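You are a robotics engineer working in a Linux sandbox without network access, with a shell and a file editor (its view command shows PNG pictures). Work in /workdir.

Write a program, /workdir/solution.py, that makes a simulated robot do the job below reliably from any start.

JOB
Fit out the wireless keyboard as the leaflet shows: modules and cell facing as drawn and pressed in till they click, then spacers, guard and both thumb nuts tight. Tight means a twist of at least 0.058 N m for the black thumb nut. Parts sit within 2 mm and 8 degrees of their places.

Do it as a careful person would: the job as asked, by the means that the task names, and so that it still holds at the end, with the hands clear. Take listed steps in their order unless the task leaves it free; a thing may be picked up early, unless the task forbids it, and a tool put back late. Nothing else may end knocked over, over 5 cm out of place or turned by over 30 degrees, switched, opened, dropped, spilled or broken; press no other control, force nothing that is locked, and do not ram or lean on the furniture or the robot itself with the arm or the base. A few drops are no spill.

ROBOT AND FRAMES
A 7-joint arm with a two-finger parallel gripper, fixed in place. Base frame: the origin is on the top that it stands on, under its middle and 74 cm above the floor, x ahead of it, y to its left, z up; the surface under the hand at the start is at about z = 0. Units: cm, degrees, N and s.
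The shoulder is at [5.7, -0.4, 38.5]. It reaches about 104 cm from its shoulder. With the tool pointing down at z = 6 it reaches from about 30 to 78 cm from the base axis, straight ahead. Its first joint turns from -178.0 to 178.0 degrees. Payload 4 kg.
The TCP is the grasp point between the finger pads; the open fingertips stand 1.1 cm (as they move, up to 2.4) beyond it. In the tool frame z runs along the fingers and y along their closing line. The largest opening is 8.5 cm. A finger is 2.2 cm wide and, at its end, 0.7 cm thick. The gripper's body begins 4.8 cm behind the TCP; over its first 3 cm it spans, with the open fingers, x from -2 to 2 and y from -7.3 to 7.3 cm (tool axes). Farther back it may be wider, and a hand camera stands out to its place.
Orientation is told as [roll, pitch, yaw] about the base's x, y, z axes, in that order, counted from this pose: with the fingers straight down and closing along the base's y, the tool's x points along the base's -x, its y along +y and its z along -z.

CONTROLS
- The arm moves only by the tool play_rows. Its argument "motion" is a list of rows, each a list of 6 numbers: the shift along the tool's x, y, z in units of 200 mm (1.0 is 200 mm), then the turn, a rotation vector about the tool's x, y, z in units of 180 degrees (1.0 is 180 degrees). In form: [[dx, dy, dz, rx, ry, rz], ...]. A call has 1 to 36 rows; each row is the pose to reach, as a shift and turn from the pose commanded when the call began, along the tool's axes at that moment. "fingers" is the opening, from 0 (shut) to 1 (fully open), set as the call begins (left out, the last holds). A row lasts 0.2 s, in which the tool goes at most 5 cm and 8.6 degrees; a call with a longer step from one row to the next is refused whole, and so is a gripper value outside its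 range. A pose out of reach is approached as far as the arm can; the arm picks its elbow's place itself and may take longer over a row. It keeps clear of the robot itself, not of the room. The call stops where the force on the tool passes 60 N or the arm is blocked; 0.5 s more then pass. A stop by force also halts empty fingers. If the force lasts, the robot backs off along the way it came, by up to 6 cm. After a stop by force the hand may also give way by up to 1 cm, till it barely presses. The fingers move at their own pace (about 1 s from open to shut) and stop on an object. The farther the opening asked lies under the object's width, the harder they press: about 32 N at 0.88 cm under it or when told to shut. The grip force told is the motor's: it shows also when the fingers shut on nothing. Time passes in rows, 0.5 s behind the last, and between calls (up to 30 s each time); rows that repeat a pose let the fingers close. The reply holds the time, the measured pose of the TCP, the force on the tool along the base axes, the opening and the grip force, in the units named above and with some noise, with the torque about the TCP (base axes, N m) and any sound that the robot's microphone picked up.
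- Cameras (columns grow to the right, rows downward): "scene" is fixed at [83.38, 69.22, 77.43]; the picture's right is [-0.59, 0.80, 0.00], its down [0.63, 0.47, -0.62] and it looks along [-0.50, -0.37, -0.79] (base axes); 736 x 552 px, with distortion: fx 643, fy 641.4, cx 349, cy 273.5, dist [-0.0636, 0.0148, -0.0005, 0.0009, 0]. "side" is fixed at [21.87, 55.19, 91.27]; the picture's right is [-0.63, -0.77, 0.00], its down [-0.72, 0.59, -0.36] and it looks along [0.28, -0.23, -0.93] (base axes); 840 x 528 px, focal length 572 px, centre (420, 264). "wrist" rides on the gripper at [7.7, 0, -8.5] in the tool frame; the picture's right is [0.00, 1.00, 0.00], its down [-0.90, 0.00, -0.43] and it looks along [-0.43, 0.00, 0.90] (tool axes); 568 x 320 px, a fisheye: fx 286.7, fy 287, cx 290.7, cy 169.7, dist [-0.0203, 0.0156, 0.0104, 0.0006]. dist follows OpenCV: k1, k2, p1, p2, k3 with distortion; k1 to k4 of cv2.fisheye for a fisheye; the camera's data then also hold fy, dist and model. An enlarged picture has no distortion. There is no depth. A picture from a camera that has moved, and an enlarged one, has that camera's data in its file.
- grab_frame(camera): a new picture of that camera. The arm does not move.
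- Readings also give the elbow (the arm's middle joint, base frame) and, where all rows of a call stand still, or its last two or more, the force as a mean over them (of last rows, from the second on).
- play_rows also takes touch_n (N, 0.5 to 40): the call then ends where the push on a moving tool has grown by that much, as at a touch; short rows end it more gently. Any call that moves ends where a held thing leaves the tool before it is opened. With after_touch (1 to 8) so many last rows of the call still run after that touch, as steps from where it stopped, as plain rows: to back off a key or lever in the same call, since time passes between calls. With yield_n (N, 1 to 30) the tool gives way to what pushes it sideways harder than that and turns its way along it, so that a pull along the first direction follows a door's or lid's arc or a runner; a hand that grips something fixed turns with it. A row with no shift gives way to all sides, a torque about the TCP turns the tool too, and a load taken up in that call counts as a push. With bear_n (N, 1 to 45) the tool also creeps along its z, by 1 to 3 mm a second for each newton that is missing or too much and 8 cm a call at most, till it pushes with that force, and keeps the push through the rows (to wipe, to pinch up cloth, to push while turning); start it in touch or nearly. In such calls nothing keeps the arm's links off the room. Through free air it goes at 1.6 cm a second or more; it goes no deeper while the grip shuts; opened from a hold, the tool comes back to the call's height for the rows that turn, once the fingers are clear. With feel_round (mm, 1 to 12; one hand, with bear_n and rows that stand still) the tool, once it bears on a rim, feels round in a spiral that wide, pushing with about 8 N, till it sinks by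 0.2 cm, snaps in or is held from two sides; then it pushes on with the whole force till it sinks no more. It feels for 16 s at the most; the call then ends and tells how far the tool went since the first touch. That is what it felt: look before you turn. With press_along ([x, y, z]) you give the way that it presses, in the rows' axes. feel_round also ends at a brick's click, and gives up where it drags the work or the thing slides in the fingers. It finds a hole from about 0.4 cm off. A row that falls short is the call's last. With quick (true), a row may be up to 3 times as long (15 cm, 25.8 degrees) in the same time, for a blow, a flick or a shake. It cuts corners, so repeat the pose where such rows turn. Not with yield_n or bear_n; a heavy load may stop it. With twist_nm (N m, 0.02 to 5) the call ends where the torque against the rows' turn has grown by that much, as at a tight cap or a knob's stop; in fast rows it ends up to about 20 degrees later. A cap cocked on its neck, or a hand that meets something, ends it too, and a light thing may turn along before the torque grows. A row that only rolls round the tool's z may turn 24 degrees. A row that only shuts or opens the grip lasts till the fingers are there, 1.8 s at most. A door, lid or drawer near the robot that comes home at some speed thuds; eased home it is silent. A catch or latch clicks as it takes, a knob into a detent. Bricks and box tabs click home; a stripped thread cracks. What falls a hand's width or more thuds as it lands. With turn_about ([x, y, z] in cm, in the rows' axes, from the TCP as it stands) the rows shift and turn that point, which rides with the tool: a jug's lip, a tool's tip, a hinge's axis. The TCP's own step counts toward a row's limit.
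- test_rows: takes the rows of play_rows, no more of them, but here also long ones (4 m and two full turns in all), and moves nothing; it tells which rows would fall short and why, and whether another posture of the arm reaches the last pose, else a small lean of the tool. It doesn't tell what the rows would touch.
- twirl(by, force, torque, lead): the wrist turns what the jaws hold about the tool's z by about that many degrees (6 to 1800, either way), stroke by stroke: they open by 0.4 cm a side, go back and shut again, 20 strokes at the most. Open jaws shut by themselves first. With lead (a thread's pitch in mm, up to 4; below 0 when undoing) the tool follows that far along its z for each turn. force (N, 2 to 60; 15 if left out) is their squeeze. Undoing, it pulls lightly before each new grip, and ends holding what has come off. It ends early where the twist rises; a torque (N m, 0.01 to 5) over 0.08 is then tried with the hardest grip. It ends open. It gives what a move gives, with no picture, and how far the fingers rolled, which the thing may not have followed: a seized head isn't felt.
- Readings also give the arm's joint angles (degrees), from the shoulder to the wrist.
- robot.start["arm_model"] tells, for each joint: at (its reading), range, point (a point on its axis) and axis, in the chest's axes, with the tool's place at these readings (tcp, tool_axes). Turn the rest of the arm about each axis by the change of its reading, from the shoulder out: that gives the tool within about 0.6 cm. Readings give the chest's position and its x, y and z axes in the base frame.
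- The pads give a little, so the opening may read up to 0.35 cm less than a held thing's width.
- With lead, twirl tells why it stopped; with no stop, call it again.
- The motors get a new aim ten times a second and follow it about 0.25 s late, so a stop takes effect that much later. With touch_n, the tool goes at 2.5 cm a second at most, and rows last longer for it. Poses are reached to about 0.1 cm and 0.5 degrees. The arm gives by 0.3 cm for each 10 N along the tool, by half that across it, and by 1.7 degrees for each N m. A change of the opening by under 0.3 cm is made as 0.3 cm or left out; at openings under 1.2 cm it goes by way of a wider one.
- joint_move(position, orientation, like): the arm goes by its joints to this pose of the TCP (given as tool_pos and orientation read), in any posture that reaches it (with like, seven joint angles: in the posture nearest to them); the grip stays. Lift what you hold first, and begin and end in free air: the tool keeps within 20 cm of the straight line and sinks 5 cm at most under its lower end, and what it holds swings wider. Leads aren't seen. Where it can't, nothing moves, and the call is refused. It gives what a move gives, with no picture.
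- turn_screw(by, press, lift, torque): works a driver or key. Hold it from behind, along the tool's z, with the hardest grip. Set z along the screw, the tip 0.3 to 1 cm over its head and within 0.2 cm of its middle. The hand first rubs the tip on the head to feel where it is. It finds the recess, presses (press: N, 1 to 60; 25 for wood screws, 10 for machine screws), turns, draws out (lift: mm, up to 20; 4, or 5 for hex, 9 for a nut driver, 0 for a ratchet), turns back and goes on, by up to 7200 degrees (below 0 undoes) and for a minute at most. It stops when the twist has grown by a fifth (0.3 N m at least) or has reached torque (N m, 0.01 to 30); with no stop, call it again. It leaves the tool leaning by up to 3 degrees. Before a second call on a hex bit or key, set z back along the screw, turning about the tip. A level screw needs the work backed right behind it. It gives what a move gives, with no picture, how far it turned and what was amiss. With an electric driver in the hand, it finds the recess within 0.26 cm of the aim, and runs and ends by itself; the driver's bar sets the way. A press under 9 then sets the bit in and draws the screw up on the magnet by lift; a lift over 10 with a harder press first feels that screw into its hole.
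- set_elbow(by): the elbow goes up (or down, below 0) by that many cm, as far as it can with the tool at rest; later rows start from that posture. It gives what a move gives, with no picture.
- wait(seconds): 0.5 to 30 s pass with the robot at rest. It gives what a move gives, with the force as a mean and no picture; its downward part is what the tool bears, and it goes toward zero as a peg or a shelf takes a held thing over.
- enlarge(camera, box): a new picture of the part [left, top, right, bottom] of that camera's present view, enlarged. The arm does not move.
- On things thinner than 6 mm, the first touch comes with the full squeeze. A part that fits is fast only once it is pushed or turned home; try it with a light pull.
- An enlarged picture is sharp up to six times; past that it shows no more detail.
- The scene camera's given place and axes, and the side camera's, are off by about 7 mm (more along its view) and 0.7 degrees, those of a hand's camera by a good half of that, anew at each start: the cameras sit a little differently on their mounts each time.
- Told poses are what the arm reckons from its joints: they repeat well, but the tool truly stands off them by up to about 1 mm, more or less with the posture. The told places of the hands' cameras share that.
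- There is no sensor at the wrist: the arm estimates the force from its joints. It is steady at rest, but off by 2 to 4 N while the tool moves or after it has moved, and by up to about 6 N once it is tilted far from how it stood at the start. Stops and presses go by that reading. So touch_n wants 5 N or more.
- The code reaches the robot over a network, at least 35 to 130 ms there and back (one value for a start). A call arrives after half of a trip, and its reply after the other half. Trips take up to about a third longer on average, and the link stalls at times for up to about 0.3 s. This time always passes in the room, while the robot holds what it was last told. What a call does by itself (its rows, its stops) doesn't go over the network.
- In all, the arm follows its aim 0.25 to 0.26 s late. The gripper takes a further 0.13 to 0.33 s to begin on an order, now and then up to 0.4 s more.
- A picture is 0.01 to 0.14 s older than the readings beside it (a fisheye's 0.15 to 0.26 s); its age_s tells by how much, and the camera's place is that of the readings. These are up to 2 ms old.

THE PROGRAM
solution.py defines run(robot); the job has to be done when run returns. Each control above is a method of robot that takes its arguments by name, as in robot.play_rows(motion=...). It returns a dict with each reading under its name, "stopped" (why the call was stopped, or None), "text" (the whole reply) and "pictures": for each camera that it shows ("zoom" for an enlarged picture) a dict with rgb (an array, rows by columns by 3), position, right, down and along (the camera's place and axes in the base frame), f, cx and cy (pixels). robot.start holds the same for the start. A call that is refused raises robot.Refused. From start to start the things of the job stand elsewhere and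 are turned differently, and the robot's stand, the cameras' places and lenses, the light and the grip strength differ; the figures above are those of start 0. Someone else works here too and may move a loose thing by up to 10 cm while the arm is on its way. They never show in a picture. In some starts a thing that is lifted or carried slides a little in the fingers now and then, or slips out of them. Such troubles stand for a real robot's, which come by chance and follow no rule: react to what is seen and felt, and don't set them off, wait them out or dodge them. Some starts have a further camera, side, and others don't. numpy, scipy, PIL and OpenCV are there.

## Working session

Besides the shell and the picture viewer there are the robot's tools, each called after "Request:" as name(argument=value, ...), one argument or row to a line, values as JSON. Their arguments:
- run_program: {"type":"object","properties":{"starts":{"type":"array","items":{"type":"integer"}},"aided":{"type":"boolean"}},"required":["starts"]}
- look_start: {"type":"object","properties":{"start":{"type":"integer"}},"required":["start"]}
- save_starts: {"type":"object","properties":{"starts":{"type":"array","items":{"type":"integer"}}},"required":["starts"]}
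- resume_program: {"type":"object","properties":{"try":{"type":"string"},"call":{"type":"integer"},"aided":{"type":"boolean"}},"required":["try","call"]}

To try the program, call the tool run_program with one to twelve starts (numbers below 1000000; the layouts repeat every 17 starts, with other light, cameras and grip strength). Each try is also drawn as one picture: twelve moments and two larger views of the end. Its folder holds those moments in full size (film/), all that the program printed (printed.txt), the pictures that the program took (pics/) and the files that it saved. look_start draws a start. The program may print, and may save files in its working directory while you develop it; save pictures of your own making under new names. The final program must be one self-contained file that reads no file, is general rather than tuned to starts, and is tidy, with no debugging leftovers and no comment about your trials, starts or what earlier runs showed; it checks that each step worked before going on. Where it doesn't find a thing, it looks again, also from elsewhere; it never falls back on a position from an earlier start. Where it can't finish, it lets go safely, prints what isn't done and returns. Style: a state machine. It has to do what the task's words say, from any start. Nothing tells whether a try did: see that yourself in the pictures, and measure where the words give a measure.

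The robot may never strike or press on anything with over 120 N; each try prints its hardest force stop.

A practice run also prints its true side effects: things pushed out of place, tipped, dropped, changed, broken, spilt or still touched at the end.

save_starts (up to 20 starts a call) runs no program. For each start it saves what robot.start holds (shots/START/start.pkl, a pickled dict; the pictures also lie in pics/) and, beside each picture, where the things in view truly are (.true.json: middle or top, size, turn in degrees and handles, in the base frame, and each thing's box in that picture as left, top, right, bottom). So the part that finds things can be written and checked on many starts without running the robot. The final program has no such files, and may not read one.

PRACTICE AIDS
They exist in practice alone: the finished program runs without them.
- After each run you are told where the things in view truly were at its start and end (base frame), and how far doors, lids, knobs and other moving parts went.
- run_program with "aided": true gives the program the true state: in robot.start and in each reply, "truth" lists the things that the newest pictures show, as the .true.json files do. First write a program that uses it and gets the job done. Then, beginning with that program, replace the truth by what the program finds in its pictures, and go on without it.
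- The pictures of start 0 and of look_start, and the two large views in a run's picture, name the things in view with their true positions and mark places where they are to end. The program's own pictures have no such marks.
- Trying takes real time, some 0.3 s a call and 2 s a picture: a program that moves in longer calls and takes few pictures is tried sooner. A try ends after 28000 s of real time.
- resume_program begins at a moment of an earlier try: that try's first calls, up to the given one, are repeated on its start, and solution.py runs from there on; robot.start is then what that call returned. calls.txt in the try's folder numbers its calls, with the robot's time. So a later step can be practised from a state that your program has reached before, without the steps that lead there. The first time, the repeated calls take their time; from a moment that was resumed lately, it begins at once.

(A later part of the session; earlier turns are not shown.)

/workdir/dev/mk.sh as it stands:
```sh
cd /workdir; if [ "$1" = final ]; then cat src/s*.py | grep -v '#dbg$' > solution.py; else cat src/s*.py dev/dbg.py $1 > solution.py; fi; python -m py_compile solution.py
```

```bash
cd /workdir; cat runs/035*/log.txt; sh dev/mk.sh
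```

```text
   == [0] call 502 set_down purple module t=840
   touch True landing 0.43 [ 0.03  0.04  0.56 -0.59 -0.12  0.02]
   plug {} [0.01 0.1  0.39] [-3.0, -1.8, 14.2] None
!!     ['heard: snap']
   plug 23 [0.02 0.11 0.23] [-5.0, -2.4, 22.8]
   == [1] call 509 press_home purple module t=852
   top 0.09
   bear 24 -0.11 [-5.9, -5.5, 24.1]
   eased -0.03 [-1.6, -1.0, 3.9]
   == [2] call 517 check purple module t=868 (pic 0)
   stands support 0.83 [ 0.02  0.04 -0.02  1.06  0.24  0.26]
   == [3] call 519 end_step purple module t=869
   == [4] call 519 begin_step cell t=869
   == [5] call 519 pick cell t=869
   grasp width 1.4 open 2.5 lean 0 work 0.0 cost 0.01 (pic 1)
   hover support 0.71 [-0.01  0.02  0.   -0.02 -0.02 -0.01]
   shut 1.4 29.7 (pic 2)
   held support 0.66 [-0.01  0.    0.   -0.03 -0.22 -0.  ]
   == [6] call 530 bring cell t=889
   test 15 every row is in reach
   == [7] call 532 line_up cell t=893 (pic 3)
   held support 0.68 [ 0.    0.01 -0.01  0.03  0.15  0.31] (pic 4)
   held support 0.75 [ 0.06  0.   -0.04  0.03  1.06 -0.04] (pic 5)
   keyboard support 0.87 [ 0.03  0.06 -0.  ] [ 0.06  0.07 -0.    0.01 -0.    0.04]
   == [8] call 540 set_down cell t=901
   touch True landing 0.49 [ 0.02 -0.    0.6  -0.1  -0.21  0.23] (pic 6)
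   stands support 0.71 [-0.   -0.09 -0.   -0.58 -0.04  0.21]
   == [9] call 546 press_home cell t=910
   top 0.47
!!     ['heard: snap']
   bear 24 -0.03 [-4.4, -4.1, 22.4]
   eased -0.01 [0.4, -0.2, 3.7]
   == [10] call 553 check cell t=924 (pic 7)
   stands support 0.79 [-0.03 -0.08 -0.01  0.01 -0.07  0.24]
   == [11] call 555 end_step cell t=926
   == [12] call 555 begin_step  t=926
   == [13] call 555 finish  t=926
!! The keyboard is fitted out.
```

Request:
run_program(
  starts=[2,4,6,7,9,10],
)

```text
start 2: the program ran to its end; ended at 1375 s after 590 calls; force stops 0; side effects: none; picture: runs/036_start2/film.png
truly, at the start (base frame, cm): clear guard plate middle [49.3, 14.4, 1.9], turned 45.0 degrees; brass spacer middle [56.1, 28.6, 0.5], turned 21.0 degrees; brass spacer middle [80.4, 17.6, 2.0], turned 76.0 degrees; blue controller module middle [38.3, -6.3, 1.6], turned 161.0 degrees; red radio module middle [52.7, -13.8, 0.6], turned 138.0 degrees; purple display module middle [44.6, -6.9, 1.6], turned 55.0 degrees; green cell middle [45.8, -0.8, 1.7], turned -146.0 degrees; black thumb nut middle [67.2, 31.1, 1.7], turned -34.0 degrees; black thumb nut middle [69.8, 25.0, 1.7], turned -58.0 degrees; leaflet middle [37.0, 27.3, 13.3], turned 43.0 degrees; green kit board middle [55.3, 8.4, 1.0], turned 45.0 degrees; wireless keyboard middle [58.3, 5.4, 3.0], turned 45.0 degrees
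truly, at the end (base frame, cm): clear guard plate middle [55.8, 8.0, 4.3], turned 45.0 degrees; brass spacer middle [62.4, 14.6, 3.2], turned 165.0 degrees; brass spacer middle [49.0, 1.3, 3.2], turned 105.0 degrees; blue controller module middle [54.6, 6.9, 2.9], turned 45.0 degrees; red radio module middle [57.4, 9.6, 2.9], turned 45.0 degrees; purple display module middle [60.0, 12.2, 2.9], turned 45.0 degrees; green cell middle [51.6, 3.9, 3.1], turned 45.0 degrees; black thumb nut middle [62.4, 14.6, 5.1], turned -73.0 degrees; black thumb nut middle [49.1, 1.3, 5.1], turned -96.0 degrees; wireless keyboard middle [58.3, 5.4, 3.0], turned 45.0 degrees; green kit board middle [55.3, 8.4, 1.0], turned 45.0 degrees; leaflet middle [37.0, 27.3, 13.3], turned 43.0 degrees
lay_down: stopped in row 24: the held thing left the tool; the commanded pose is now the measured one
The keyboard is fitted out.

start 4: the program ran to its end; ended at 1180 s after 485 calls; force stops 0; side effects: none; picture: runs/036_start4/film.png
truly, at the start (base frame, cm): clear guard plate middle [49.3, 14.4, 1.9], turned 45.0 degrees; brass spacer middle [74.2, 18.0, 2.0], turned 69.0 degrees; brass spacer middle [67.3, 16.0, 2.0], turned -175.0 degrees; blue controller module middle [32.9, 1.1, 1.6], turned -7.0 degrees; red radio module middle [45.7, -13.9, 1.6], turned 49.0 degrees; purple display module middle [40.4, -19.8, 0.6], turned -98.0 degrees; green cell middle [46.6, -5.4, 1.7], turned -64.0 degrees; black thumb nut middle [75.5, 23.1, 1.7], turned -21.0 degrees; black thumb nut middle [71.1, 25.0, 1.7], turned 65.0 degrees; leaflet middle [45.5, 33.9, 13.3], turned 39.0 degrees
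truly, at the end (base frame, cm): clear guard plate middle [55.7, 7.9, 4.3], turned 45.0 degrees; brass spacer middle [49.1, 1.2, 3.2], turned 44.0 degrees; brass spacer middle [62.3, 14.6, 3.2], turned -135.0 degrees; blue controller module middle [54.6, 6.8, 3.0], turned 45.0 degrees; red radio module middle [57.3, 9.6, 2.9], turned 45.0 degrees; purple display module middle [59.9, 12.2, 2.9], turned 45.0 degrees; green cell middle [51.6, 3.8, 3.1], turned 45.0 degrees; black thumb nut middle [49.1, 1.3, 5.1], turned -59.0 degrees; black thumb nut middle [62.3, 14.6, 5.1], turned 26.0 degrees; wireless keyboard middle [58.3, 5.4, 3.0], turned 45.0 degrees; green kit board middle [55.3, 8.4, 1.0], turned 45.0 degrees; leaflet middle [45.5, 33.9, 13.3], turned 39.0 degrees
The keyboard is fitted out.

start 6: the program ran to its end; ended at 1070 s after 440 calls; force stops 0; side effects: none; picture: runs/036_start6/film.png
truly, at the start (base frame, cm): clear guard plate middle [29.7, 40.0, 1.9], turned 90.0 degrees; brass spacer middle [37.4, 58.0, 2.0], turned -144.0 degrees; brass spacer middle [26.0, 64.3, 1.0], turned -140.0 degrees; blue controller module middle [47.6, 18.2, 1.6], turned 38.0 degrees; red radio module middle [34.7, 25.1, 1.6], turned 151.0 degrees; purple display module middle [26.9, 22.1, 1.6], turned 53.0 degrees; green cell middle [42.2, 22.5, 1.7], turned 90.0 degrees; black thumb nut middle [34.2, 53.1, 1.7], turned -143.0 degrees; black thumb nut middle [30.2, 59.7, 1.7], turned 63.0 degrees
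truly, at the end (base frame, cm): clear guard plate middle [38.8, 39.9, 4.3], turned 90.0 degrees; brass spacer middle [38.8, 30.6, 3.2], turned -150.0 degrees; brass spacer middle [38.8, 49.4, 3.2], turned -150.0 degrees; blue controller module middle [38.8, 38.4, 3.0], turned 90.0 degrees; red radio module middle [38.8, 42.3, 2.9], turned 90.0 degrees; purple display module middle [38.8, 46.0, 2.9], turned 90.0 degrees; green cell middle [38.8, 34.2, 3.1], turned 90.0 degrees; black thumb nut middle [38.8, 30.6, 5.1], turned 179.0 degrees; black thumb nut middle [38.8, 49.4, 5.1], turned 26.0 degrees; wireless keyboard middle [42.4, 40.0, 3.0], turned 90.0 degrees; green kit board middle [38.2, 40.0, 1.0], turned 90.0 degrees; leaflet middle [11.5, 42.4, 13.3], turned 86.0 degrees
pick: the red module is not where it was
bring: stopped in row 8: the held thing left the tool; the commanded pose is now the measured one
The keyboard is fitted out.

start 7: the program ran to its end; ended at 1449 s after 600 calls; force stops 0; side effects: none; picture: runs/036_start7/film.png
truly, at the start (base frame, cm): clear guard plate middle [24.7, 45.0, 1.9], turned 90.0 degrees; brass spacer middle [43.0, 61.8, 2.0], turned -100.0 degrees; brass spacer middle [45.6, 70.0, 1.0], turned -52.0 degrees; blue controller module middle [19.2, 29.9, 0.5], turned 170.0 degrees; red radio module middle [43.2, 25.3, 1.6], turned 80.0 degrees; purple display module middle [26.9, 31.1, 1.6], turned -166.0 degrees; green cell middle [42.0, 29.8, 1.7], turned -86.0 degrees; black thumb nut middle [20.2, 67.9, 0.8], turned -90.0 degrees; black thumb nut middle [23.2, 62.1, 1.7], turned -14.0 degrees; wireless keyboard middle [37.4, 45.0, 3.0], turned 90.0 degrees; green kit board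 middle [33.2, 45.0, 1.0], turned 90.0 degrees
truly, at the end (base frame, cm): clear guard plate middle [33.8, 45.0, 4.3], turned 90.0 degrees; brass spacer middle [33.8, 35.7, 3.2], turned -104.0 degrees; brass spacer middle [33.8, 54.4, 3.2], turned -14.0 degrees; blue controller module middle [33.8, 43.4, 3.0], turned 90.0 degrees; red radio module middle [33.8, 47.3, 2.9], turned 90.0 degrees; purple display module middle [33.8, 51.0, 2.9], turned 90.0 degrees; green cell middle [33.8, 39.2, 3.1], turned 90.0 degrees; black thumb nut middle [33.8, 35.6, 5.1], turned -153.0 degrees; black thumb nut middle [33.8, 54.4, 5.1], turned -55.0 degrees; wireless keyboard middle [37.4, 45.0, 3.0], turned 90.0 degrees; green kit board middle [33.2, 45.0, 1.0], turned 90.0 degrees; leaflet middle [7.3, 48.2, 13.3], turned 92.0 degrees
check: the right spacer does not look seated
The keyboard is fitted out.

start 9: the program ran to its end; ended at 1189 s after 473 calls; force stops 0; side effects: none; picture: runs/036_start9/film.png
truly, at the start (base frame, cm): clear guard plate middle [45.0, 24.7, 1.9], turned 180.0 degrees; brass spacer middle [21.2, 28.2, 2.0], turned 138.0 degrees; brass spacer middle [32.4, 34.0, 2.0], turned -135.0 degrees; blue controller module middle [63.7, 22.0, 1.6], turned 62.0 degrees; red radio module middle [68.7, 30.3, 1.7], turned -44.0 degrees; purple display module middle [68.6, 47.4, 0.6], turned 89.0 degrees; green cell middle [60.8, 36.3, 1.7], turned 123.0 degrees; black thumb nut middle [24.0, 22.5, 1.7], turned 122.0 degrees; black thumb nut middle [29.0, 38.0, 1.7], turned 105.0 degrees; leaflet middle [52.8, 6.6, 13.3], turned -180.0 degrees; green kit board middle [45.0, 33.2, 1.0], turned 180.0 degrees; wireless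 keyboard middle [45.0, 37.4, 3.0], turned 180.0 degrees
truly, at the end (base frame, cm): clear guard plate middle [45.0, 33.8, 4.3], turned 180.0 degrees; brass spacer middle [54.4, 33.8, 3.2], turned 120.0 degrees; brass spacer middle [35.6, 33.8, 3.2], turned -120.0 degrees; blue controller module middle [46.6, 33.8, 3.0], turned 180.0 degrees; red radio module middle [42.7, 33.8, 2.9], turned 180.0 degrees; purple display module middle [39.0, 33.8, 2.9], turned 180.0 degrees; green cell middle [50.8, 33.8, 3.1], turned -180.0 degrees; black thumb nut middle [54.4, 33.8, 5.1], turned 91.0 degrees; black thumb nut middle [35.6, 33.8, 5.1], turned 70.0 degrees; wireless keyboard middle [45.0, 37.4, 3.0], turned -180.0 degrees; green kit board middle [45.0, 33.2, 1.0], turned 180.0 degrees; leaflet middle [52.8, 6.6, 13.3], turned -180.0 degrees
lay_down: the purple module has left the fingers
locate: the held thing left the tool; the commanded pose is now the measured one
The keyboard is fitted out.

start 10: the program ran to its end; ended at 1376 s after 590 calls; force stops 0; side effects: none; picture: runs/036_start10/film.png
truly, at the start (base frame, cm): clear guard plate middle [49.3, 14.4, 1.9], turned 45.0 degrees; brass spacer middle [58.1, 24.1, 2.0], turned 107.0 degrees; brass spacer middle [65.0, 26.8, 2.0], turned 55.0 degrees; blue controller module middle [48.7, -19.0, 0.5], turned -85.0 degrees; red radio module middle [42.6, -8.2, 1.6], turned -145.0 degrees; purple display module middle [29.0, 2.4, 0.6], turned -34.0 degrees; green cell middle [51.1, -7.8, 1.7], turned 162.0 degrees; black thumb nut middle [62.0, 20.4, 1.7], turned -168.0 degrees; black thumb nut middle [71.9, 22.6, 1.7], turned 27.0 degrees; leaflet middle [34.8,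 25.0, 13.3], turned 49.0 degrees; green kit board middle [55.3, 8.4, 1.0], turned 45.0 degrees; wireless keyboard middle [58.3, 5.4, 3.0], turned 45.0 degrees
truly, at the end (base frame, cm): clear guard plate middle [55.7, 7.9, 4.3], turned 45.0 degrees; brass spacer middle [62.4, 14.6, 3.2], turned 105.0 degrees; brass spacer middle [49.1, 1.3, 3.2], turned 45.0 degrees; blue controller module middle [54.6, 6.8, 3.0], turned 45.0 degrees; red radio module middle [57.4, 9.6, 2.9], turned 45.0 degrees; purple display module middle [60.0, 12.2, 2.9], turned 45.0 degrees; green cell middle [51.6, 3.8, 3.1], turned 45.0 degrees; black thumb nut middle [62.4, 14.6, 5.1], turned 152.0 degrees; black thumb nut middle [49.1, 1.3, 5.1], turned -5.0 degrees; wireless keyboard middle [58.3, 5.4, 3.0], turned 45.0 degrees; green kit board middle [55.3, 8.4, 1.0], turned 45.0 degrees; leaflet middle [34.9, 25.3, 13.3], turned 48.0 degrees
lay_down: stopped in row 3: the held thing left the tool; the commanded pose is now the measured one
bring: stopped in row 8: the held thing left the tool; the commanded pose is now the measured one
set_down: the red module does not stand on its seat
lay_down: stopped in row 24: the held thing left the tool; the commanded pose is now the measured one
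The keyboard is fitted out.
```

```bash
cd /workdir; cut -c1-200 runs/036_start10/log.txt | head -330
```

```text
   == [0] call 0 find_kit blue module t=0 (pic 0)
   == [1] call 3 calibrate blue module t=12 (pic 1) (pic 2) (pic 3) (pic 4) (pic 5) (pic 6) (pic 7) (pic 8) (pic 9)
   kit [55.31  8.39 -0.01] 45.03
   == [2] call 30 survey blue module t=62 (pic 10) (pic 11)
   guard support 0.88 [-5.98  5.96  1.85  0.28  0.09 -0.02] (pic 12) (pic 13) (pic 14) (pic 15)
   examine left spacer: credit 1.57 support 0.87 tilt 0 yaw -154 [65.02 26.81  1.99] 1 (pic 16) (pic 17)
   examine right spacer: credit 1.38 support 0.85 tilt 180 yaw 137 [58.16 24.05  1.98] 1 (pic 18) (pic 19)
   examine left thumb nut: credit 1.84 support 0.73 tilt 0 yaw 69 [71.96 22.58  1.86] 1 (pic 20) (pic 21)
   examine right thumb nut: credit 1.34 support 0.75 tilt 0 yaw -170 [62.06 20.48  1.87] 1 (pic 22) (pic 23) (pic 24) (pic 25)
   examine blue module: credit 3.79 support 0.83 tilt 173 yaw -85 [ 48.79 -19.04   0.26] 1 (pic 26) (pic 27)
   examine red module: credit 3.43 support 0.83 tilt 0 yaw -145 [42.6  -8.15  1.88] 2 (pic 28) (pic 29)
   examine purple module: credit 3.68 support 0.91 tilt 180 yaw -34 [28.99  2.42  0.28] 2 (pic 30) (pic 31)
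   examine cell: credit 3.51 support 0.85 tilt 52 yaw 162 [51.18 -7.9   1.69] 1
   == [3] call 96 begin_step blue module t=170
   == [4] call 96 pick blue module t=170
   grasp width 1.8 open 2.9 lean 58 work 2.6 cost 3.89 (pic 32)
   hover support 0.90 [ 0.01 -0.01  0.01 -0.06 -0.06 -0.13]
   floor felt; spare 0.11 growth 0.03 change 0.06
   shut 1.8 28.5 (pic 33)
   held support 0.87 [ 0.12  0.08 -0.   -1.87  0.42 -4.73]
   == [5] call 109 lay_down blue module t=195
   test 28 every row is in reach
   lay work 2.5 then 0.02 lean 44 [16.    0.    1.88] 1
!! lay_down: stopped in row 3: the held thing left the tool; the commanded pose is now the measured one
   == [6] call 113 recover blue module t=208
   == [7] call 113 locate blue module t=208 (pic 34) (pic 35)
   examine blue module: credit 4.93 support 0.88 tilt 0 yaw 31 [66.34 20.45  1.87] 1
   == [8] call 122 pick blue module t=225
   grasp width 1.8 open 2.9 lean 0 work 0.0 cost 0.02 (pic 36)
   hover support 0.94 [-0.03  0.02  0.01  0.06 -0.07 -0.04]
   shut 1.8 29.1 (pic 37)
   held support 0.85 [-0.02 -0.03 -0.04 -0.49  0.17 -0.59]
   == [9] call 138 bring blue module t=250
   == [10] call 140 line_up blue module t=254 (pic 38)
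   held support 0.83 [ 0.01 -0.   -0.02 -0.06  0.07  0.02] (pic 39)
   held support 0.82 [ 0.    0.   -0.01  0.    0.05  0.05] (pic 40)
   keyboard support 0.88 [-0.01  0.02 -0.01] [-0.01  0.02 -0.01  0.   -0.    0.02]
   == [11] call 147 set_down blue module t=262
   touch True landing 0.43 [ 0.01 -0.05  0.52 -0.09 -0.09 -0.05]
   plug {} [ 0.03 -0.01  0.46] [-4.5, -0.8, 16.2] None
   plug {'feel_round': 3} [-0.04 -0.01  0.33] [-3.3, 2.3, 8.5] None
   plug 23 [-0.02 -0.    0.32] [-9.2, 1.6, 24.7] (pic 41)
   stands support 0.89 [-0.01  0.   -0.06  1.04  0.08 -0.51]
   == [12] call 157 press_home blue module t=291
   top 0.21
!!     ['heard: snap']
   bear 24 -0.15 [-5.5, 0.4, 21.0]
   eased -0.11 [-1.1, 1.1, 4.1]
   == [13] call 165 check blue module t=306 (pic 42)
   stands support 0.91 [ 0.02  0.03  0.02 -0.98  0.39  0.23]
   == [14] call 167 end_step blue module t=307
   == [15] call 167 begin_step red module t=307
   == [16] call 167 pick red module t=307
   grasp width 1.6 open 2.2 lean 0 work 0.0 cost 0.53 (pic 43)
   hover support 0.85 [-0.01 -0.02  0.02 -0.04 -0.07  0.09]
   shut 1.58 28.4 (pic 44)
   held support 0.56 [-0.01 -0.03 -0.03 -0.4  -1.19 -0.29]
   == [17] call 179 bring red module t=324
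!! bring: stopped in row 8: the held thing left the tool; the commanded pose is now the measured one
   == [18] call 181 recover red module t=327
   == [19] call 181 locate red module t=327 (pic 45) (pic 46)
   examine red module: credit -0.07 support 0.05 tilt 108 yaw 160 [43.64 -6.13  1.68] 1 (pic 47) (pic 48) (pic 49) (pic 50)
   examine red module: credit 3.19 support 0.81 tilt 180 yaw -171 [36.56 -7.63  1.29] 1
   == [20] call 199 pick red module t=348
   grasp width 1.6 open 2.7 lean 65 work 2.6 cost 4.44 (pic 51)
   hover support 0.92 [-0.01  0.06  0.01  0.08 -0.04 -0.11]
   floor felt; spare 0.09 growth 0.02 change 0.02
   shut 1.58 28.9 (pic 52)
   held support 0.91 [ 0.04  0.02 -0.    1.61  2.85 -1.09]
   == [21] call 213 lay_down red module t=376
   lay work 2.6 then 0.02 lean 42 [-24.     0.5    1.88] 1 (pic 53)
   held support 0.75 [-0.   -0.    0.01  0.79 -0.67  0.75]
   == [22] call 221 locate red module t=392 (pic 54) (pic 55)
   examine red module: credit 2.73 support 0.90 tilt 0 yaw -1 [37.97 -7.9   1.89] 1
   == [23] call 228 pick red module t=401
   grasp width 1.6 open 2.7 lean 0 work 0.0 cost 0.02 (pic 56)
   hover support 0.93 [-0.02  0.03  0.02 -0.11 -0.05 -0.1 ]
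   shut 1.58 29.2 (pic 57)
   held support 0.86 [ 0.03  0.05 -0.03 -0.42 -0.89  0.01]
   == [24] call 241 bring red module t=422
   == [25] call 243 line_up red module t=427 (pic 58)
   held support 0.64 [ 0.02 -0.01 -0.02  0.14  0.17  0.1 ] (pic 59)
   held support 0.61 [ 0.03 -0.   -0.04  0.13  0.3   0.07] (pic 60)
   keyboard support 0.97 [ 0.02  0.01 -0.02] [ 0.01  0.02 -0.02  0.    0.   -0.07]
   == [26] call 253 set_down red module t=437
   touch True landing 0.43 [ 0.03 -0.05  0.65 -0.42  0.04  0.3 ]
   plug {} [ 0.05 -0.04  0.64] [-5.8, -0.9, 15.9] None
   plug {'feel_round': 3} [-0.2   0.01  0.31] [2.2, 0.4, 11.3] None
   plug 23 [-0.21  0.01  0.31] [-2.2, -2.0, 24.1] (pic 61)
   stands support 0.76 [-0.24  0.02  0.    0.44 -1.68  0.55]
!! set_down: the red module does not stand on its seat
   == [27] call 263 recover red module t=466
   == [28] call 263 locate red module t=466 (pic 62) (pic 63)
   examine red module: credit 2.58 support 0.80 tilt 4 yaw 46 [57.25  9.56  3.51] 2
   == [29] call 269 press_home red module t=472
   top 0.3
!!     ['heard: snap']
   bear 24 -0.04 [-5.5, -0.7, 22.0]
   eased 0.0 [0.8, 2.1, 3.8]
   == [30] call 276 check red module t=491 (pic 64)
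   stands support 0.84 [-0.08  0.01  0.03 -0.97  0.85  1.12]
   == [31] call 278 end_step red module t=492
   == [32] call 278 begin_step purple module t=492
   == [33] call 278 pick purple module t=492
   grasp width 3.8 open 4.9 lean 45 work 6.0 cost 7.45 (pic 65)
   hover support 0.86 [-0.01 -0.01  0.   -0.03 -0.09  0.01]
   floor felt; spare 0.09 growth 0.12 change 0.02
   shut 3.82 29.0 (pic 66)
   held support 0.85 [ 0.03  0.03  0.01 -0.11 -0.37 -0.24]
   == [34] call 291 lay_down purple module t=512
   lay work 6.0 then 4.35 lean 45 [-22.5   0.5   1.3] 12 (pic 67)
   held support 0.85 [ 0.01  0.   -0.01  0.01  0.36  0.01]
   == [35] call 299 locate purple module t=527 (pic 68) (pic 69)
   examine purple module: credit 3.98 support 0.77 tilt 180 yaw -60 [39.11 -7.25  1.29] 1
   == [36] call 306 pick purple module t=535
   grasp width 1.4 open 2.5 lean 65 work 2.6 cost 4.32 (pic 70)
   hover support 0.93 [ 0.03  0.    0.01  0.06 -0.07 -0.07]
   floor felt; spare 0.09 growth 0.02 change 0.05
   shut 1.4 29.0 (pic 71)
   held support 0.88 [ 0.02 -0.01  0.01 -0.5   0.31 -0.96]
   == [37] call 323 lay_down purple module t=563
   test 27 would fall short: row 4, 5, 6, 7, 8, 9, 10, 11, 12, 13, 14, 15, 16, 17, 18, 19, 20, 21 (row 4: joint 4 at its end (1 is at the shoulder); short by 0.0
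   test 27 would fall short: row 4, 5, 6, 7, 8, 9, 10, 11, 12, 13, 14, 15, 16, 17, 18, 19, 20, 21 (row 4: joint 4 at its end (1 is at the shoulder); short by 0.0
   test 28 would fall short: row 5, 6, 7, 8, 9, 10, 11, 12, 13, 14, 15, 16, 17, 18, 19, 20 (row 5: joint 4 at its end (1 is at the shoulder); short by 0.1 cm and
   lay work 2.5 then 0.02 lean 45 [-23.5    0.5    1.88] 1
!! lay_down: stopped in row 24: the held thing left the tool; the commanded pose is now the measured one
   == [38] call 329 recover purple module t=575
   == [39] call 329 locate purple module t=575 (pic 72) (pic 73)
   examine purple module: credit 3.26 support 0.79 tilt 180 yaw -10 [39.36 -4.89  1.28] 2
   == [40] call 335 pick purple module t=589
   grasp width 1.4 open 2.5 lean 60 work 2.6 cost 4.59 (pic 74)
   hover support 0.91 [-0.01  0.    0.01  0.15  0.07 -0.04]
   floor felt; spare 0.09 growth 0.02 change -0.01
   shut 1.4 28.8 (pic 75)
   held support 0.91 [ 0.01  0.03  0.01 -0.29  0.22 -0.09]
   == [41] call 349 lay_down purple module t=621
   lay work 2.6 then 0.02 lean 44 [-23.     0.5    1.88] 1 (pic 76)
   held support 0.79 [-0.01  0.01  0.02 -0.12 -0.45 -0.14]
   == [42] call 357 locate purple module t=637 (pic 77) (pic 78)
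   examine purple module: credit 3.32 support 0.77 tilt 0 yaw -180 [38.76 -7.06  1.87] 1
   == [43] call 364 pick purple module t=645
   grasp width 1.4 open 2.5 lean 0 work 0.0 cost 0.01 (pic 79)
   hover support 0.99 [ 0.01  0.    0.    0.01 -0.    0.  ]
   shut 1.4 29.0 (pic 80)
   held support 0.81 [-0.01 -0.01 -0.    0.5  -0.18 -0.14]
   == [44] call 374 bring purple module t=664
   == [45] call 377 line_up purple module t=672 (pic 81)
   held support 0.85 [ 0.01 -0.   -0.01  0.42  0.29 -0.27] (pic 82)
   held support 0.82 [ 0.   -0.   -0.    0.24 -0.18 -0.  ] (pic 83)
   keyboard support 0.92 [-0.06 -0.02  0.  ] [-0.03 -0.02 -0.    0.01 -0.01  0.19]
   == [46] call 384 set_down purple module t=679
   touch True landing 0.43 [ 0.03 -0.09  0.49 -0.23  0.16 -0.16]
   plug {} [ 0.04 -0.08  0.44] [-5.8, -2.0, 15.9] None
   plug {'feel_round': 3} [ 0.01 -0.05  0.17] [-2.7, 1.3, 11.2] None
   plug 23 [ 0.02 -0.06  0.16] [-7.4, 0.2, 23.7] (pic 84)
   stands support 0.63 [ 0.12 -0.12 -0.04 -0.98 -0.83  0.06]
   == [47] call 394 press_home purple module t=708
   top 0.18
!!     ['heard: snap']
   bear 24 -0.07 [-9.2, -1.5, 23.7]
   eased -0.0 [-1.4, -0.2, 4.2]
   == [48] call 401 check purple module t=723 (pic 85)
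   stands support 0.69 [ 0.07 -0.01 -0.04 -0.54 -0.52  0.46]
   == [49] call 403 end_step purple module t=724
   == [50] call 403 begin_step cell t=724
   == [51] call 403 pick cell t=724
   grasp width 1.4 open 2.5 lean 0 work 0.0 cost 0.08 (pic 86)
   hover support 0.74 [-0.01 -0.    0.    0.06 -0.01 -0.04]
   shut 1.4 28.9 (pic 87)
   held support 0.75 [-0.03 -0.02  0.02 -0.01 -0.4   0.01]
   == [52] call 414 bring cell t=742
   == [53] call 417 line_up cell t=752 (pic 88)
   held support 0.80 [ 0.    0.   -0.    0.02  0.1   0.05] (pic 89)
   held support 0.73 [ 0.01 -0.   -0.01 -0.01  0.09 -0.03] (pic 90)
   keyboard support 0.92 [-0.01  0.03  0.  ] [-0.04  0.01  0.   -0.   -0.    0.1 ]
   == [54] call 426 set_down cell t=760
   touch True landing 0.49 [ 0.02  0.04  0.45 -0.22 -0.06 -0.32] (pic 91)
   stands support 0.73 [-0.    0.02 -0.02 -0.1  -0.14 -0.3 ]
   == [55] call 432 press_home cell t=768
   top 0.52
!!     ['heard: snap']
   bear 24 0.01 [-6.0, 0.2, 23.8]
   eased 0.06 [-2.4, -0.4, 6.1]
   == [56] call 442 check cell t=785 (pic 92)
   stands support 0.64 [ 0.01  0.01 -0.01 -0.38 -0.22 -0.19]
   == [57] call 444 end_step cell t=786
   == [58] call 444 begin_step left spacer t=786
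   == [59] call 444 pick left spacer t=786
   grasp width 1.2 open 2.3 lean 0 work 0.0 cost 0.00 (pic 93)
   hover support 0.90 [ 0.01  0.04  0.   -0.07 -0.01 -0.24]
   shut 1.04 28.9 (pic 94)
   held support 0.78 [ -0.09   0.01  -0.    -0.21  -0.05 -17.15]
   == [60] call 459 bring left spacer t=807
   == [61] call 461 line_up left spacer t=812 (pic 95)
   held support 0.81 [ 0.01 -0.01 -0.01  0.28 -0.2   1.  ] (pic 96)
   held support 0.87 [ 0.   -0.   -0.    0.02 -0.03  0.21] (pic 97)
   keyboard support 0.92 [ 0.02 -0.02  0.  ] [-0.02 -0.    0.   -0.    0.    0.15]
   == [62] call 469 set_down left spacer t=820
   touch True landing 0 [ 0.04 -0.01 -0.    0.28  0.22  0.06]
   == [63] call 473 check left spacer t=830 (pic 98)
   stands support 0.86 [-0.   -0.02  0.01 -0.13 -0.14 -0.45]
   == [64] call 475 end_step left spacer t=831
   == [65] call 475 begin_step right spacer t=831
   == [66] call 475 pick right spacer t=831
   grasp width 1.2 open 2.3 lean 0 work 0.0 cost 0.01 (pic 99)
   hover support 0.79 [ 0.01  0.05  0.   -0.06  0.11 -0.27]
   shut 1.04 29.2 (pic 100)
   held support 0.79 [-0.04  0.01 -0.02  0.2   1.14 18.22]
   == [67] call 485 bring right spacer t=846
   == [68] call 487 line_up right spacer t=850 (pic 101)
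   held support 0.90 [-0.   -0.    0.55 -0.04  4.26 -2.19] (pic 102)
   held support 0.96 [ 0.    0.   -0.   -0.34 -0.22 -0.95] (pic 103)
   keyboard support 0.89 [ 0.02 -0.01  0.01] [ 0.02 -0.02  0.01  0.   -0.    0.26]
   == [69] call 495 set_down right spacer t=858
   touch True landing 0 [ 0.02  0.03  0.06  0.01  0.1  -0.3 ]
   == [70] call 499 check right spacer t=868 (pic 104)
   stands support 0.88 [ 0.03  0.02  0.01 -0.08 -0.08 -0.5 ]
   == [71] call 501 end_step right spacer t=869
   == [72] call 501 begin_step guard t=869
   == [73] call 501 pick guard t=869
   grasp width 5.4 open 6.5 lean 0 work 0.0 cost 0.02 (pic 105)
   hover support 0.66 [-0.    0.1   0.01 -0.09  0.1  -0.21]
   shut 5.4 28.4 (pic 106)
   held support 0.88 [-0.    0.03 -0.   -0.01  0.12 -0.23]
   == [74] call 515 bring guard t=889
   == [75] call 517 line_up guard t=891 (pic 107)
   held support 0.61 [ 0.    0.01 -0.01  0.   -0.03 -0.01] (pic 108)
   held support 0.61 [ 0.    0.    0.    0.   -0.06 -0.03] (pic 109)
   keyboard support 0.55 [-0.    0.01  0.01] [ 0.02 -0.01  0.01 -0.02  0.01  0.06]
   == [76] call 524 set_down guard t=898
   touch True landing 0 [ 0.    0.    0.02 -0.07  0.07 -0.02]
   == [77] call 528 check guard t=905 (pic 110)
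   stands support 0.77 [-0.03 -0.    0.05  0.17  0.05 -0.03]
   == [78] call 530 end_step guard t=906
   == [79] call 530 begin_step left thumb nut t=906
   == [80] call 530 pick left thumb nut t=906
   grasp width 1.6 open 2.7 lean 0 work 0.0 cost 0.01 (pic 111)
   hover support 0.70 [ 0.01 -0.    0.   -0.03  0.01 -0.36]
   shut 1.58 28.1 (pic 112)
   held support 0.61 [ 0.04 -0.01 -0.03 -0.09  0.22  0.03]
   == [81] call 541 bring left thumb nut t=923
   == [82] call 543 line_up left thumb nut t=928 (pic 113)
   held support 0.68 [ 0.01  0.   -0.03  0.01  0.04 -0.06] (pic 114)
   held support 0.64 [ 0.03  0.   -0.03 -0.14  0.24  0.04] (pic 115)
   keyboard support 0.67 [-0.03  0.01  0.  ] [-0.01 -0.01  0.   -0.01  0.    0.03]
   == [83] call 550 set_down left thumb nut t=936
   touch True landing 0.42 [ 0.03  0.02  0.5  -0.02 -0.    0.29]
   == [84] call 551 tighten left thumb nut t=938
   twirl 720.0 None 7.56
   twirl 720.0 None 7.39
   twirl 720.0 None 7.33
   twirl 37.0 the twist at the wrist rose to the torque asked for 7.33
   twirl 2.0 the twist at the wrist rose to the torque asked for 7.31
   == [85] call 557 check left thumb nut t=1130 (pic 116)
   stands support 0.66 [-0.05 -0.03  0.01  0.03  0.04 -0.78]
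   == [86] call 559 end_step left thumb nut t=1131
   == [87] call 559 begin_step right thumb nut t=1131
   == [88] call 559 pick right thumb nut t=1131
   grasp width 1.6 open 2.7 lean 0 work 0.0 cost 0.01 (pic 117)
   hover support 0.60 [-0.01 -0.02  0.    0.   -0.02 -0.14]
   shut 1.58 28.6 (pic 118)
   held support 0.68 [ 0.01  0.03 -0.02 -0.01 -1.27 -0.17]
   == [89] call 571 bring right thumb nut t=1149
   == [90] call 573 line_up right thumb nut t=1151 (pic 119)
   held support 0.60 [ 0.01 -0.   -0.01  0.15  0.22 -0.07] (pic 120)
   held support 0.67 [ 0.02 -0.   -0.02  0.1   0.37  0.01] (pic 121)
   keyboard support 0.73 [-0.02 -0.   -0.  ] [-0.02 -0.02 -0.   -0.   -0.    0.1 ]
   == [91] call 580 set_down right thumb nut t=1159
   touch True landing 0.42 [ 0.03 -0.03  0.45 -0.32 -0.15  0.02]
   == [92] call 581 tighten right thumb nut t=1161
   twirl 720.0 None 7.44
   twirl 720.0 None 7.37
   twirl 720.0 None 7.2
   twirl 53.0 the twist at the wrist rose to the torque asked for 7.17
   twirl 2.0 the twist at the wrist rose to the torque asked for 7.14
   == [93] call 587 check right thumb nut t=1372 (pic 122)
   stands support 0.75 [ 0.03 -0.    0.01  0.03  0.05 -3.83]
   == [94] call 589 end_step right thumb nut t=1373
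   == [95] call 589 begin_step  t=1373
   == [96] call 589 finish  t=1373
!! The keyboard is fitted out.
```

```bash
cd /workdir; for s in 10 2 6 9; do echo "#### $s"; grep -B7 -A1 "left the tool" runs/036_start$s/trace.txt | cut -c1-260; done
```

```text
#### 10
105 t=190.7 play_rows 2 [ 0.05 -0.   -0.03  0.    0.    0.  ] {} -> [46.3, -19.37, 2.28] [-0.4, 58.3, -175.1] F[3.4, 0.9, 2.7] M[-0.04, 0.07, -0.18] o=2.88  
106 t=192.4 play_rows 3 [0. 0. 0. 0. 0. 0.] {'fingers': 0.0} -> [46.3, -19.37, 2.28] [-0.4, 58.3, -175.1] F[1.0, 2.0, 2.7] M[-0.02, 0.25, -0.12] o=1.8  
107 t=194.2 play_rows 6 [ 2.98 -0.01 -1.84  0.    0.    0.  ] {} -> [46.27, -19.31, 5.82] [-0.4, 58.3, -175.1] F[0.7, 3.9, 2.1] M[-0.28, 0.19, -0.5] o=1.8  
108 t=195.2 wait 0  {'seconds': 0.5} -> [46.26, -19.3, 5.8] [-0.4, 58.3, -175.1] F[0.7, 4.1, 2.2] M[-0.3, 0.2, -0.52] o=1.8  
== [5] lay_down
111 t=202.1 play_rows 24 [  4.2  -13.85  -2.39  30.94 -61.4  -86.32] {} -> [45.12, -5.55, 10.66] [-0.1, -19.0, -88.8] F[-1.7, 0.1, -0.1] M[0.08, -0.32, 0.07] o=1.8  
112 t=207.4 play_rows 24 [ 22.92  20.86  -9.67 -15.36 -24.89 -24.68] {} -> [65.41, 19.64, 12.36] [0.0, -44.1, -59.7] F[-1.9, -0.7, 0.9] M[0.12, -0.19, 0.33] o=1.8  
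113 t=208.4 play_rows 4 [ 3.    1.22  2.74  0.21 -0.31  0.21] {} -> [66.37, 20.58, 8.57] [-0.1, -44.6, -60.0] F[-0.8, -0.5, 0.7] M[0.16, -0.03, 0.36] o=0.0 stopped in row 3: the held thing left the tool; the commanded pose is now the measured one 
== [6] recover
--
173 t=317.9 play_rows 15 [0.   0.01 3.35 0.   0.   0.  ] {'touch_n': 6.5} -> [42.82, -8.38, 4.02] [-0.2, 0.0, -54.8] F[-1.2, -0.2, 1.9] M[0.02, -0.15, 0.09] o=2.2  
174 t=319.0 play_rows 3 [ 0.01 -0.07  0.2  -0.17 -0.23  0.21] {} -> [42.71, -8.42, 3.79] [0.3, -0.2, -55.4] F[1.9, -0.6, 2.1] M[0.11, 0.29, 0.04] o=2.2  
175 t=320.0 play_rows 2 [-0.02  0.05 -0.03  0.33 -0.03 -0.39] {} -> [42.74, -8.41, 3.8] [-0.3, -0.5, -54.8] F[1.7, 0.4, 1.1] M[-0.08, 0.19, -0.02] o=2.2  
176 t=321.5 play_rows 3 [0. 0. 0. 0. 0. 0.] {'fingers': 0.0} -> [42.74, -8.41, 3.8] [-0.3, -0.5, -54.8] F[1.8, 0.3, 1.0] M[-0.06, 0.2, -0.02] o=1.58  
177 t=323.2 play_rows 6 [-0.03 -0.02 -3.5   0.    0.    0.  ] {} -> [42.81, -8.38, 7.32] [-0.3, -0.5, -54.8] F[0.5, -0.3, -0.4] M[0.08, 0.06, -0.2] o=1.58  
178 t=324.3 wait 0  {'seconds': 0.5} -> [42.81, -8.38, 7.33] [-0.3, -0.5, -54.8] F[0.6, -0.3, -0.3] M[0.08, 0.06, -0.21] o=1.58  
== [17] bring
181 t=327.1 play_rows 24 [  4.73   5.68  -3.24  -0.44   1.65 163.42] {} -> [43.37, -6.28, 8.36] [-0.4, 0.0, -105.2] F[0.0, 0.5, 1.3] M[-0.09, -0.13, -0.07] o=0.0 stopped in row 8: the held thing left the tool; the commanded pose is now the measured one 
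== [18] recover
--
318 t=557.6 play_rows 9 [-0.55  0.    0.26  0.    0.    0.  ] {'touch_n': 6.5} -> [37.78, -8.04, 3.04] [0.0, 64.7, -150.0] F[-0.1, 4.7, 4.0] M[-0.29, 0.25, -0.38] o=2.48 stopped in row 7: the force on the tool changed by as much as was asked; the commanded pos
319 t=558.5 play_rows 2 [ 0.04  0.   -0.02  0.    0.    0.  ] {} -> [37.78, -8.04, 3.04] [0.0, 64.7, -150.0] F[-0.3, 4.8, 3.6] M[-0.3, 0.26, -0.38] o=2.48  
320 t=560.3 play_rows 3 [0. 0. 0. 0. 0. 0.] {'fingers': 0.0} -> [37.78, -8.02, 3.06] [0.0, 64.7, -150.0] F[0.7, 3.9, 2.9] M[-0.24, 0.26, -0.3] o=1.4  
321 t=562.2 play_rows 7 [ 3.16  0.   -1.5   0.    0.    0.  ] {} -> [37.74, -8.0, 6.6] [0.1, 64.7, -149.9] F[-0.9, 3.2, 1.8] M[-0.13, 0.07, -0.59] o=1.4  
322 t=563.2 wait 0  {'seconds': 0.5} -> [37.74, -8.0, 6.58] [0.0, 64.7, -150.0] F[-0.9, 3.3, 1.7] M[-0.13, 0.06, -0.6] o=1.4  
== [37] lay_down
328 t=569.7 play_rows 24 [  0.42   0.38   0.24  83.69 -26.02 -91.52] {} -> [38.36, -8.17, 6.91] [0.2, 20.2, -28.0] F[-1.4, 1.8, 1.0] M[-0.24, -0.27, -0.09] o=1.4  
329 t=574.9 play_rows 24 [  -0.32    0.13   -0.36   -4.37  -25.81 -124.01] {} -> [38.72, -8.28, 7.11] [0.1, -23.9, 93.6] F[-0.1, 3.1, 0.3] M[-0.32, 0.0, -0.14] o=0.0 stopped in row 24: the held thing left the tool; the commanded pose is now the measured one 
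== [38] recover
#### 2
175 t=323.9 play_rows 15 [-3.03 -0.    1.42  0.    0.    0.  ] {'touch_n': 6.5} -> [37.04, -8.42, 3.24] [0.1, 64.9, -150.5] F[-0.7, 1.2, 1.5] M[-0.09, 0.4, -0.19] o=2.67  
176 t=326.1 play_rows 9 [-0.54 -0.    0.25  0.    0.    0.  ] {'touch_n': 6.5} -> [37.04, -8.42, 2.98] [0.1, 65.1, -150.6] F[-0.1, 0.9, 2.9] M[-0.06, 0.42, -0.19] o=2.64 stopped in row 8: the force on the tool changed by as much as was asked; the commanded pos
177 t=327.1 play_rows 2 [ 0.05  0.   -0.02  0.    0.    0.  ] {} -> [37.04, -8.42, 2.98] [0.1, 65.1, -150.6] F[-0.1, 0.9, 2.5] M[-0.06, 0.42, -0.17] o=2.67  
178 t=328.9 play_rows 3 [0. 0. 0. 0. 0. 0.] {'fingers': 0.0} -> [37.03, -8.42, 3.0] [0.0, 65.1, -150.6] F[-0.2, 0.8, 2.5] M[-0.04, 0.41, -0.16] o=1.59  
179 t=330.6 play_rows 6 [ 3.17  0.   -1.47  0.    0.    0.  ] {} -> [37.07, -8.43, 6.54] [0.1, 65.1, -150.6] F[-0.8, 1.7, -1.1] M[0.04, 0.01, -0.29] o=1.59  
180 t=331.6 wait 0  {'seconds': 0.5} -> [37.07, -8.41, 6.52] [0.0, 65.1, -150.6] F[-0.8, 1.7, -1.0] M[0.03, 0.02, -0.29] o=1.59  
== [16] lay_down
192 t=339.1 play_rows 24 [  0.5    0.53   0.41  84.59 -25.86 -91.  ] {} -> [37.81, -8.56, 6.79] [0.0, 20.7, -28.0] F[-0.5, 0.9, 1.1] M[-0.23, -0.31, -0.15] o=0.0 stopped in row 24: the held thing left the tool; the commanded pose is now the measured one 
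== [17] recover
#### 6
204 t=332.4 play_rows 2 [ 0.05  0.04 -0.04  0.11  0.18 -0.06] {} -> [26.91, 22.07, 7.33] [0.0, -0.1, 142.6] F[3.4, 1.2, -1.4] M[-0.25, 0.56, -0.01] o=2.48  
205 t=335.9 play_rows 15 [0.01 0.   3.35 0.   0.   0.  ] {'touch_n': 6.5} -> [26.94, 22.08, 3.99] [0.1, -0.1, 142.6] F[3.1, 1.7, -0.3] M[-0.25, 0.48, 0.02] o=2.48  
206 t=336.9 play_rows 2 [-0.01  0.01  0.16  0.11  0.18 -0.06] {} -> [26.92, 22.09, 3.86] [-0.4, 0.4, 142.6] F[3.6, 0.8, 0.4] M[-0.11, 0.61, 0.01] o=2.48  
207 t=338.6 play_rows 3 [0. 0. 0. 0. 0. 0.] {'fingers': 0.0} -> [26.93, 22.09, 3.86] [-0.4, 0.4, 142.6] F[3.6, 0.8, 0.5] M[-0.11, 0.62, 0.02] o=1.4  
208 t=340.4 play_rows 6 [ 0.02 -0.02 -3.5   0.    0.    0.  ] {} -> [26.91, 22.11, 7.33] [-0.4, 0.4, 142.6] F[4.0, 2.2, -0.2] M[-0.38, 0.65, -0.08] o=1.4  
209 t=341.4 wait 0  {'seconds': 0.5} -> [26.9, 22.1, 7.31] [-0.4, 0.4, 142.6] F[4.0, 2.2, -0.2] M[-0.37, 0.64, -0.08] o=1.4  
== [24] bring
212 t=344.1 play_rows 19 [ -5.01 -26.27  -1.84   0.29  -0.31 -37.24] {} -> [37.54, 29.46, 10.74] [-0.2, 0.0, 179.9] F[3.2, 1.4, 0.2] M[-0.29, 0.43, 0.02] o=0.0 stopped in row 8: the held thing left the tool; the commanded pose is now the measured one 
== [25] recover
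#### 9
198 t=351.9 wait 0  {'seconds': 0.5} -> [67.06, 47.35, 6.04] [-0.5, -45.0, -0.8] F[0.9, -0.4, 0.1] M[0.07, 0.1, 0.06] o=1.4  
== [21] lay_down
203 t=358.5 play_rows 24 [ 20.33 -15.76 -27.69 -12.45  60.53 -60.76] {} -> [32.81, 32.33, 11.28] [-0.2, 22.1, 57.7] F[0.5, 0.0, -2.6] M[0.2, 0.29, -0.1] o=1.4  
204 t=361.9 play_rows 14 [  0.11   6.45   4.27  21.19  35.95 -25.01] {} -> [26.51, 34.31, 7.29] [-0.3, 58.9, 89.8] F[-1.8, -3.3, 0.7] M[0.33, -0.08, 0.33] o=1.24  
205 t=362.9 wait 0  {'seconds': 0.5} -> [26.51, 34.3, 7.32] [-0.3, 58.9, 89.8] F[-1.9, -3.2, 0.7] M[0.33, -0.09, 0.34] o=0.0  
== [22] recover
== [23] locate
206 t=363.7 joint_move 0  {} -> [26.51, 34.3, 7.32] [-0.3, 58.9, 89.8] F[-1.9, -3.3, 0.7] M[0.34, -0.08, 0.34] o=0.0 the held thing left the tool; the commanded pose is now the measured one 
== [24] recover
```

```bash
cd /workdir; for s in 2 6 9; do echo "#### $s"; grep -B8 -A6 "^!! [a-z_]*: " runs/036_start$s/log.txt | cut -c1-200; done
```

```text
#### 2
   test 23 would fall short: row 5, 6, 7, 8, 9, 10, 11, 12, 13, 14, 15, 16 (row 5: joint 4 at its end (1 is at the shoulder); short by 0.1 cm and 7.0 degrees; an
   test 34 would fall short: row 30, 31, 32, 33, 34 (row 30: joint 5, 7 at its end (1 is at the shoulder); short by 0.2 cm and 5.0 degrees; another posture of th
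   test 34 would fall short: row 30, 31, 32, 33, 34 (row 30: joint 5, 7 at its end (1 is at the shoulder); short by 0.2 cm and 5.0 degrees; another posture of th
   test 34 would fall short: row 31, 32, 33, 34 (row 31: joint 5, 7 at its end (1 is at the shoulder); short by 0.2 cm and 20.0 degrees; another posture of the a
   test 27 would fall short: row 4, 5, 6, 7, 8, 9, 10, 11, 12, 13, 14, 15, 16, 17, 18, 19, 20, 21 (row 4: joint 4 at its end (1 is at the shoulder); short by 0.1
   test 27 would fall short: row 4, 5, 6, 7, 8, 9, 10, 11, 12, 13, 14, 15, 16, 17, 18, 19, 20, 21 (row 4: joint 4 at its end (1 is at the shoulder); short by 0.1
   test 28 would fall short: row 5, 6, 7, 8, 9, 10, 11, 12, 13, 14, 15, 16, 17, 18, 19, 20, 21, 22 (row 5: joint 4 at its end (1 is at the shoulder); short by 0.
   lay work 2.5 then 0.02 lean 44 [-24.     0.5    1.88] 1
!! lay_down: stopped in row 24: the held thing left the tool; the commanded pose is now the measured one
   == [17] call 192 recover red module t=339
   == [18] call 192 locate red module t=339 (pic 45) (pic 46)
   examine red module: credit 3.82 support 0.91 tilt 180 yaw 54 [38.44 -9.13  1.33] 1
   == [19] call 199 pick red module t=352
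   grasp width 1.6 open 2.7 lean 60 work 2.6 cost 4.26 (pic 47)
   hover support 0.94 [ 0.01 -0.01  0.01  0.01  0.07  0.04]
#### 6
   eased -0.18 [0.8, 0.1, 3.6]
   == [9] call 132 check blue module t=226 (pic 37)
   stands support 0.93 [ 0.04  0.03  0.01 -0.16 -1.12  0.1 ]
   == [10] call 134 end_step blue module t=227
   == [11] call 134 begin_step red module t=227
   == [12] call 134 pick red module t=227
   grasp width 1.6 open 2.7 lean 0 work 0.0 cost 0.02 (pic 38)
   hover support 0.02 [-0.02 -0.02 -0.    0.01 -0.   -0.06]
!! pick: the red module is not where it was
   == [13] call 139 recover red module t=236
   == [14] call 139 locate red module t=236 (pic 39) (pic 40)
   examine red module: credit 0.18 support 0.24 tilt 33 yaw -180 [32.7  22.08  1.06] 3 (pic 41) (pic 42) (pic 43) (pic 44)
   examine red module: credit 2.37 support 0.82 tilt 0 yaw 153 [42.61 26.02  1.93] 2
   == [15] call 157 pick red module t=260
   grasp width 1.6 open 2.7 lean 0 work 0.0 cost 0.03 (pic 45)
--
   == [21] call 198 end_step red module t=324
   == [22] call 198 begin_step purple module t=324
   == [23] call 198 pick purple module t=324
   grasp width 1.4 open 2.5 lean 0 work 0.0 cost 0.01 (pic 51)
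   hover support 0.95 [ 0.02 -0.02 -0.   -0.06 -0.04 -0.03]
   shut 1.4 24.8 (pic 52)
   held support 0.85 [-0.01 -0.03  0.03 -0.06 -0.05 -0.04]
   == [24] call 210 bring purple module t=341
!! bring: stopped in row 8: the held thing left the tool; the commanded pose is now the measured one
   == [25] call 212 recover purple module t=344
   == [26] call 212 locate purple module t=344 (pic 53) (pic 54)
   examine purple module: credit 3.64 support 0.86 tilt 0 yaw 89 [37.37 26.02  1.9 ] 3
   == [27] call 218 pick purple module t=350
   grasp width 1.4 open 2.5 lean 0 work 0.0 cost 0.25 (pic 55)
   hover support 0.95 [ 0.03 -0.    0.   -0.02 -0.02 -0.03]
#### 9
   grasp width 1.4 open 2.5 lean 45 work 2.6 cost 4.60 (pic 45)
   hover support 0.86 [-0.01 -0.04 -0.01  0.08  0.01 -0.01]
   shut 1.4 34.8 (pic 46)
   held support 0.84 [-0.03 -0.09  0.04  0.14 -0.1  -0.15]
   == [21] call 199 lay_down purple module t=352
   test 27 would fall short: row 9, 10, 11, 12, 13, 14, 15, 16, 17, 18, 19, 20, 21, 22 (row 9: joint 7 at its end (1 is at the shoulder); short by 1.1 cm and 9.0
   test 26 would fall short: row 8, 9, 10, 11, 12, 13, 14, 15, 16, 17, 18, 19, 20, 21 (row 8: joint 7 at its end (1 is at the shoulder); short by 1.1 cm and 9.0 
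   lay work 2.6 then 0.02 lean 59 [18.5   0.    1.88] 1
!! lay_down: the purple module has left the fingers
   == [22] call 205 recover purple module t=363
   == [23] call 205 locate purple module t=363
!! locate: the held thing left the tool; the commanded pose is now the measured one
   == [24] call 206 recover purple module t=364
   == [25] call 206 locate purple module t=364 (pic 47) (pic 48)
   examine purple module: credit 3.82 support 0.76 tilt 0 yaw -180 [26.57 34.03  1.85] 2
   == [26] call 213 pick purple module t=375
   grasp width 1.4 open 2.5 lean 0 work 0.0 cost 0.00 (pic 49)
   hover support 0.95 [-0.04 -0.01  0.    0.01 -0.01 -0.06]
```

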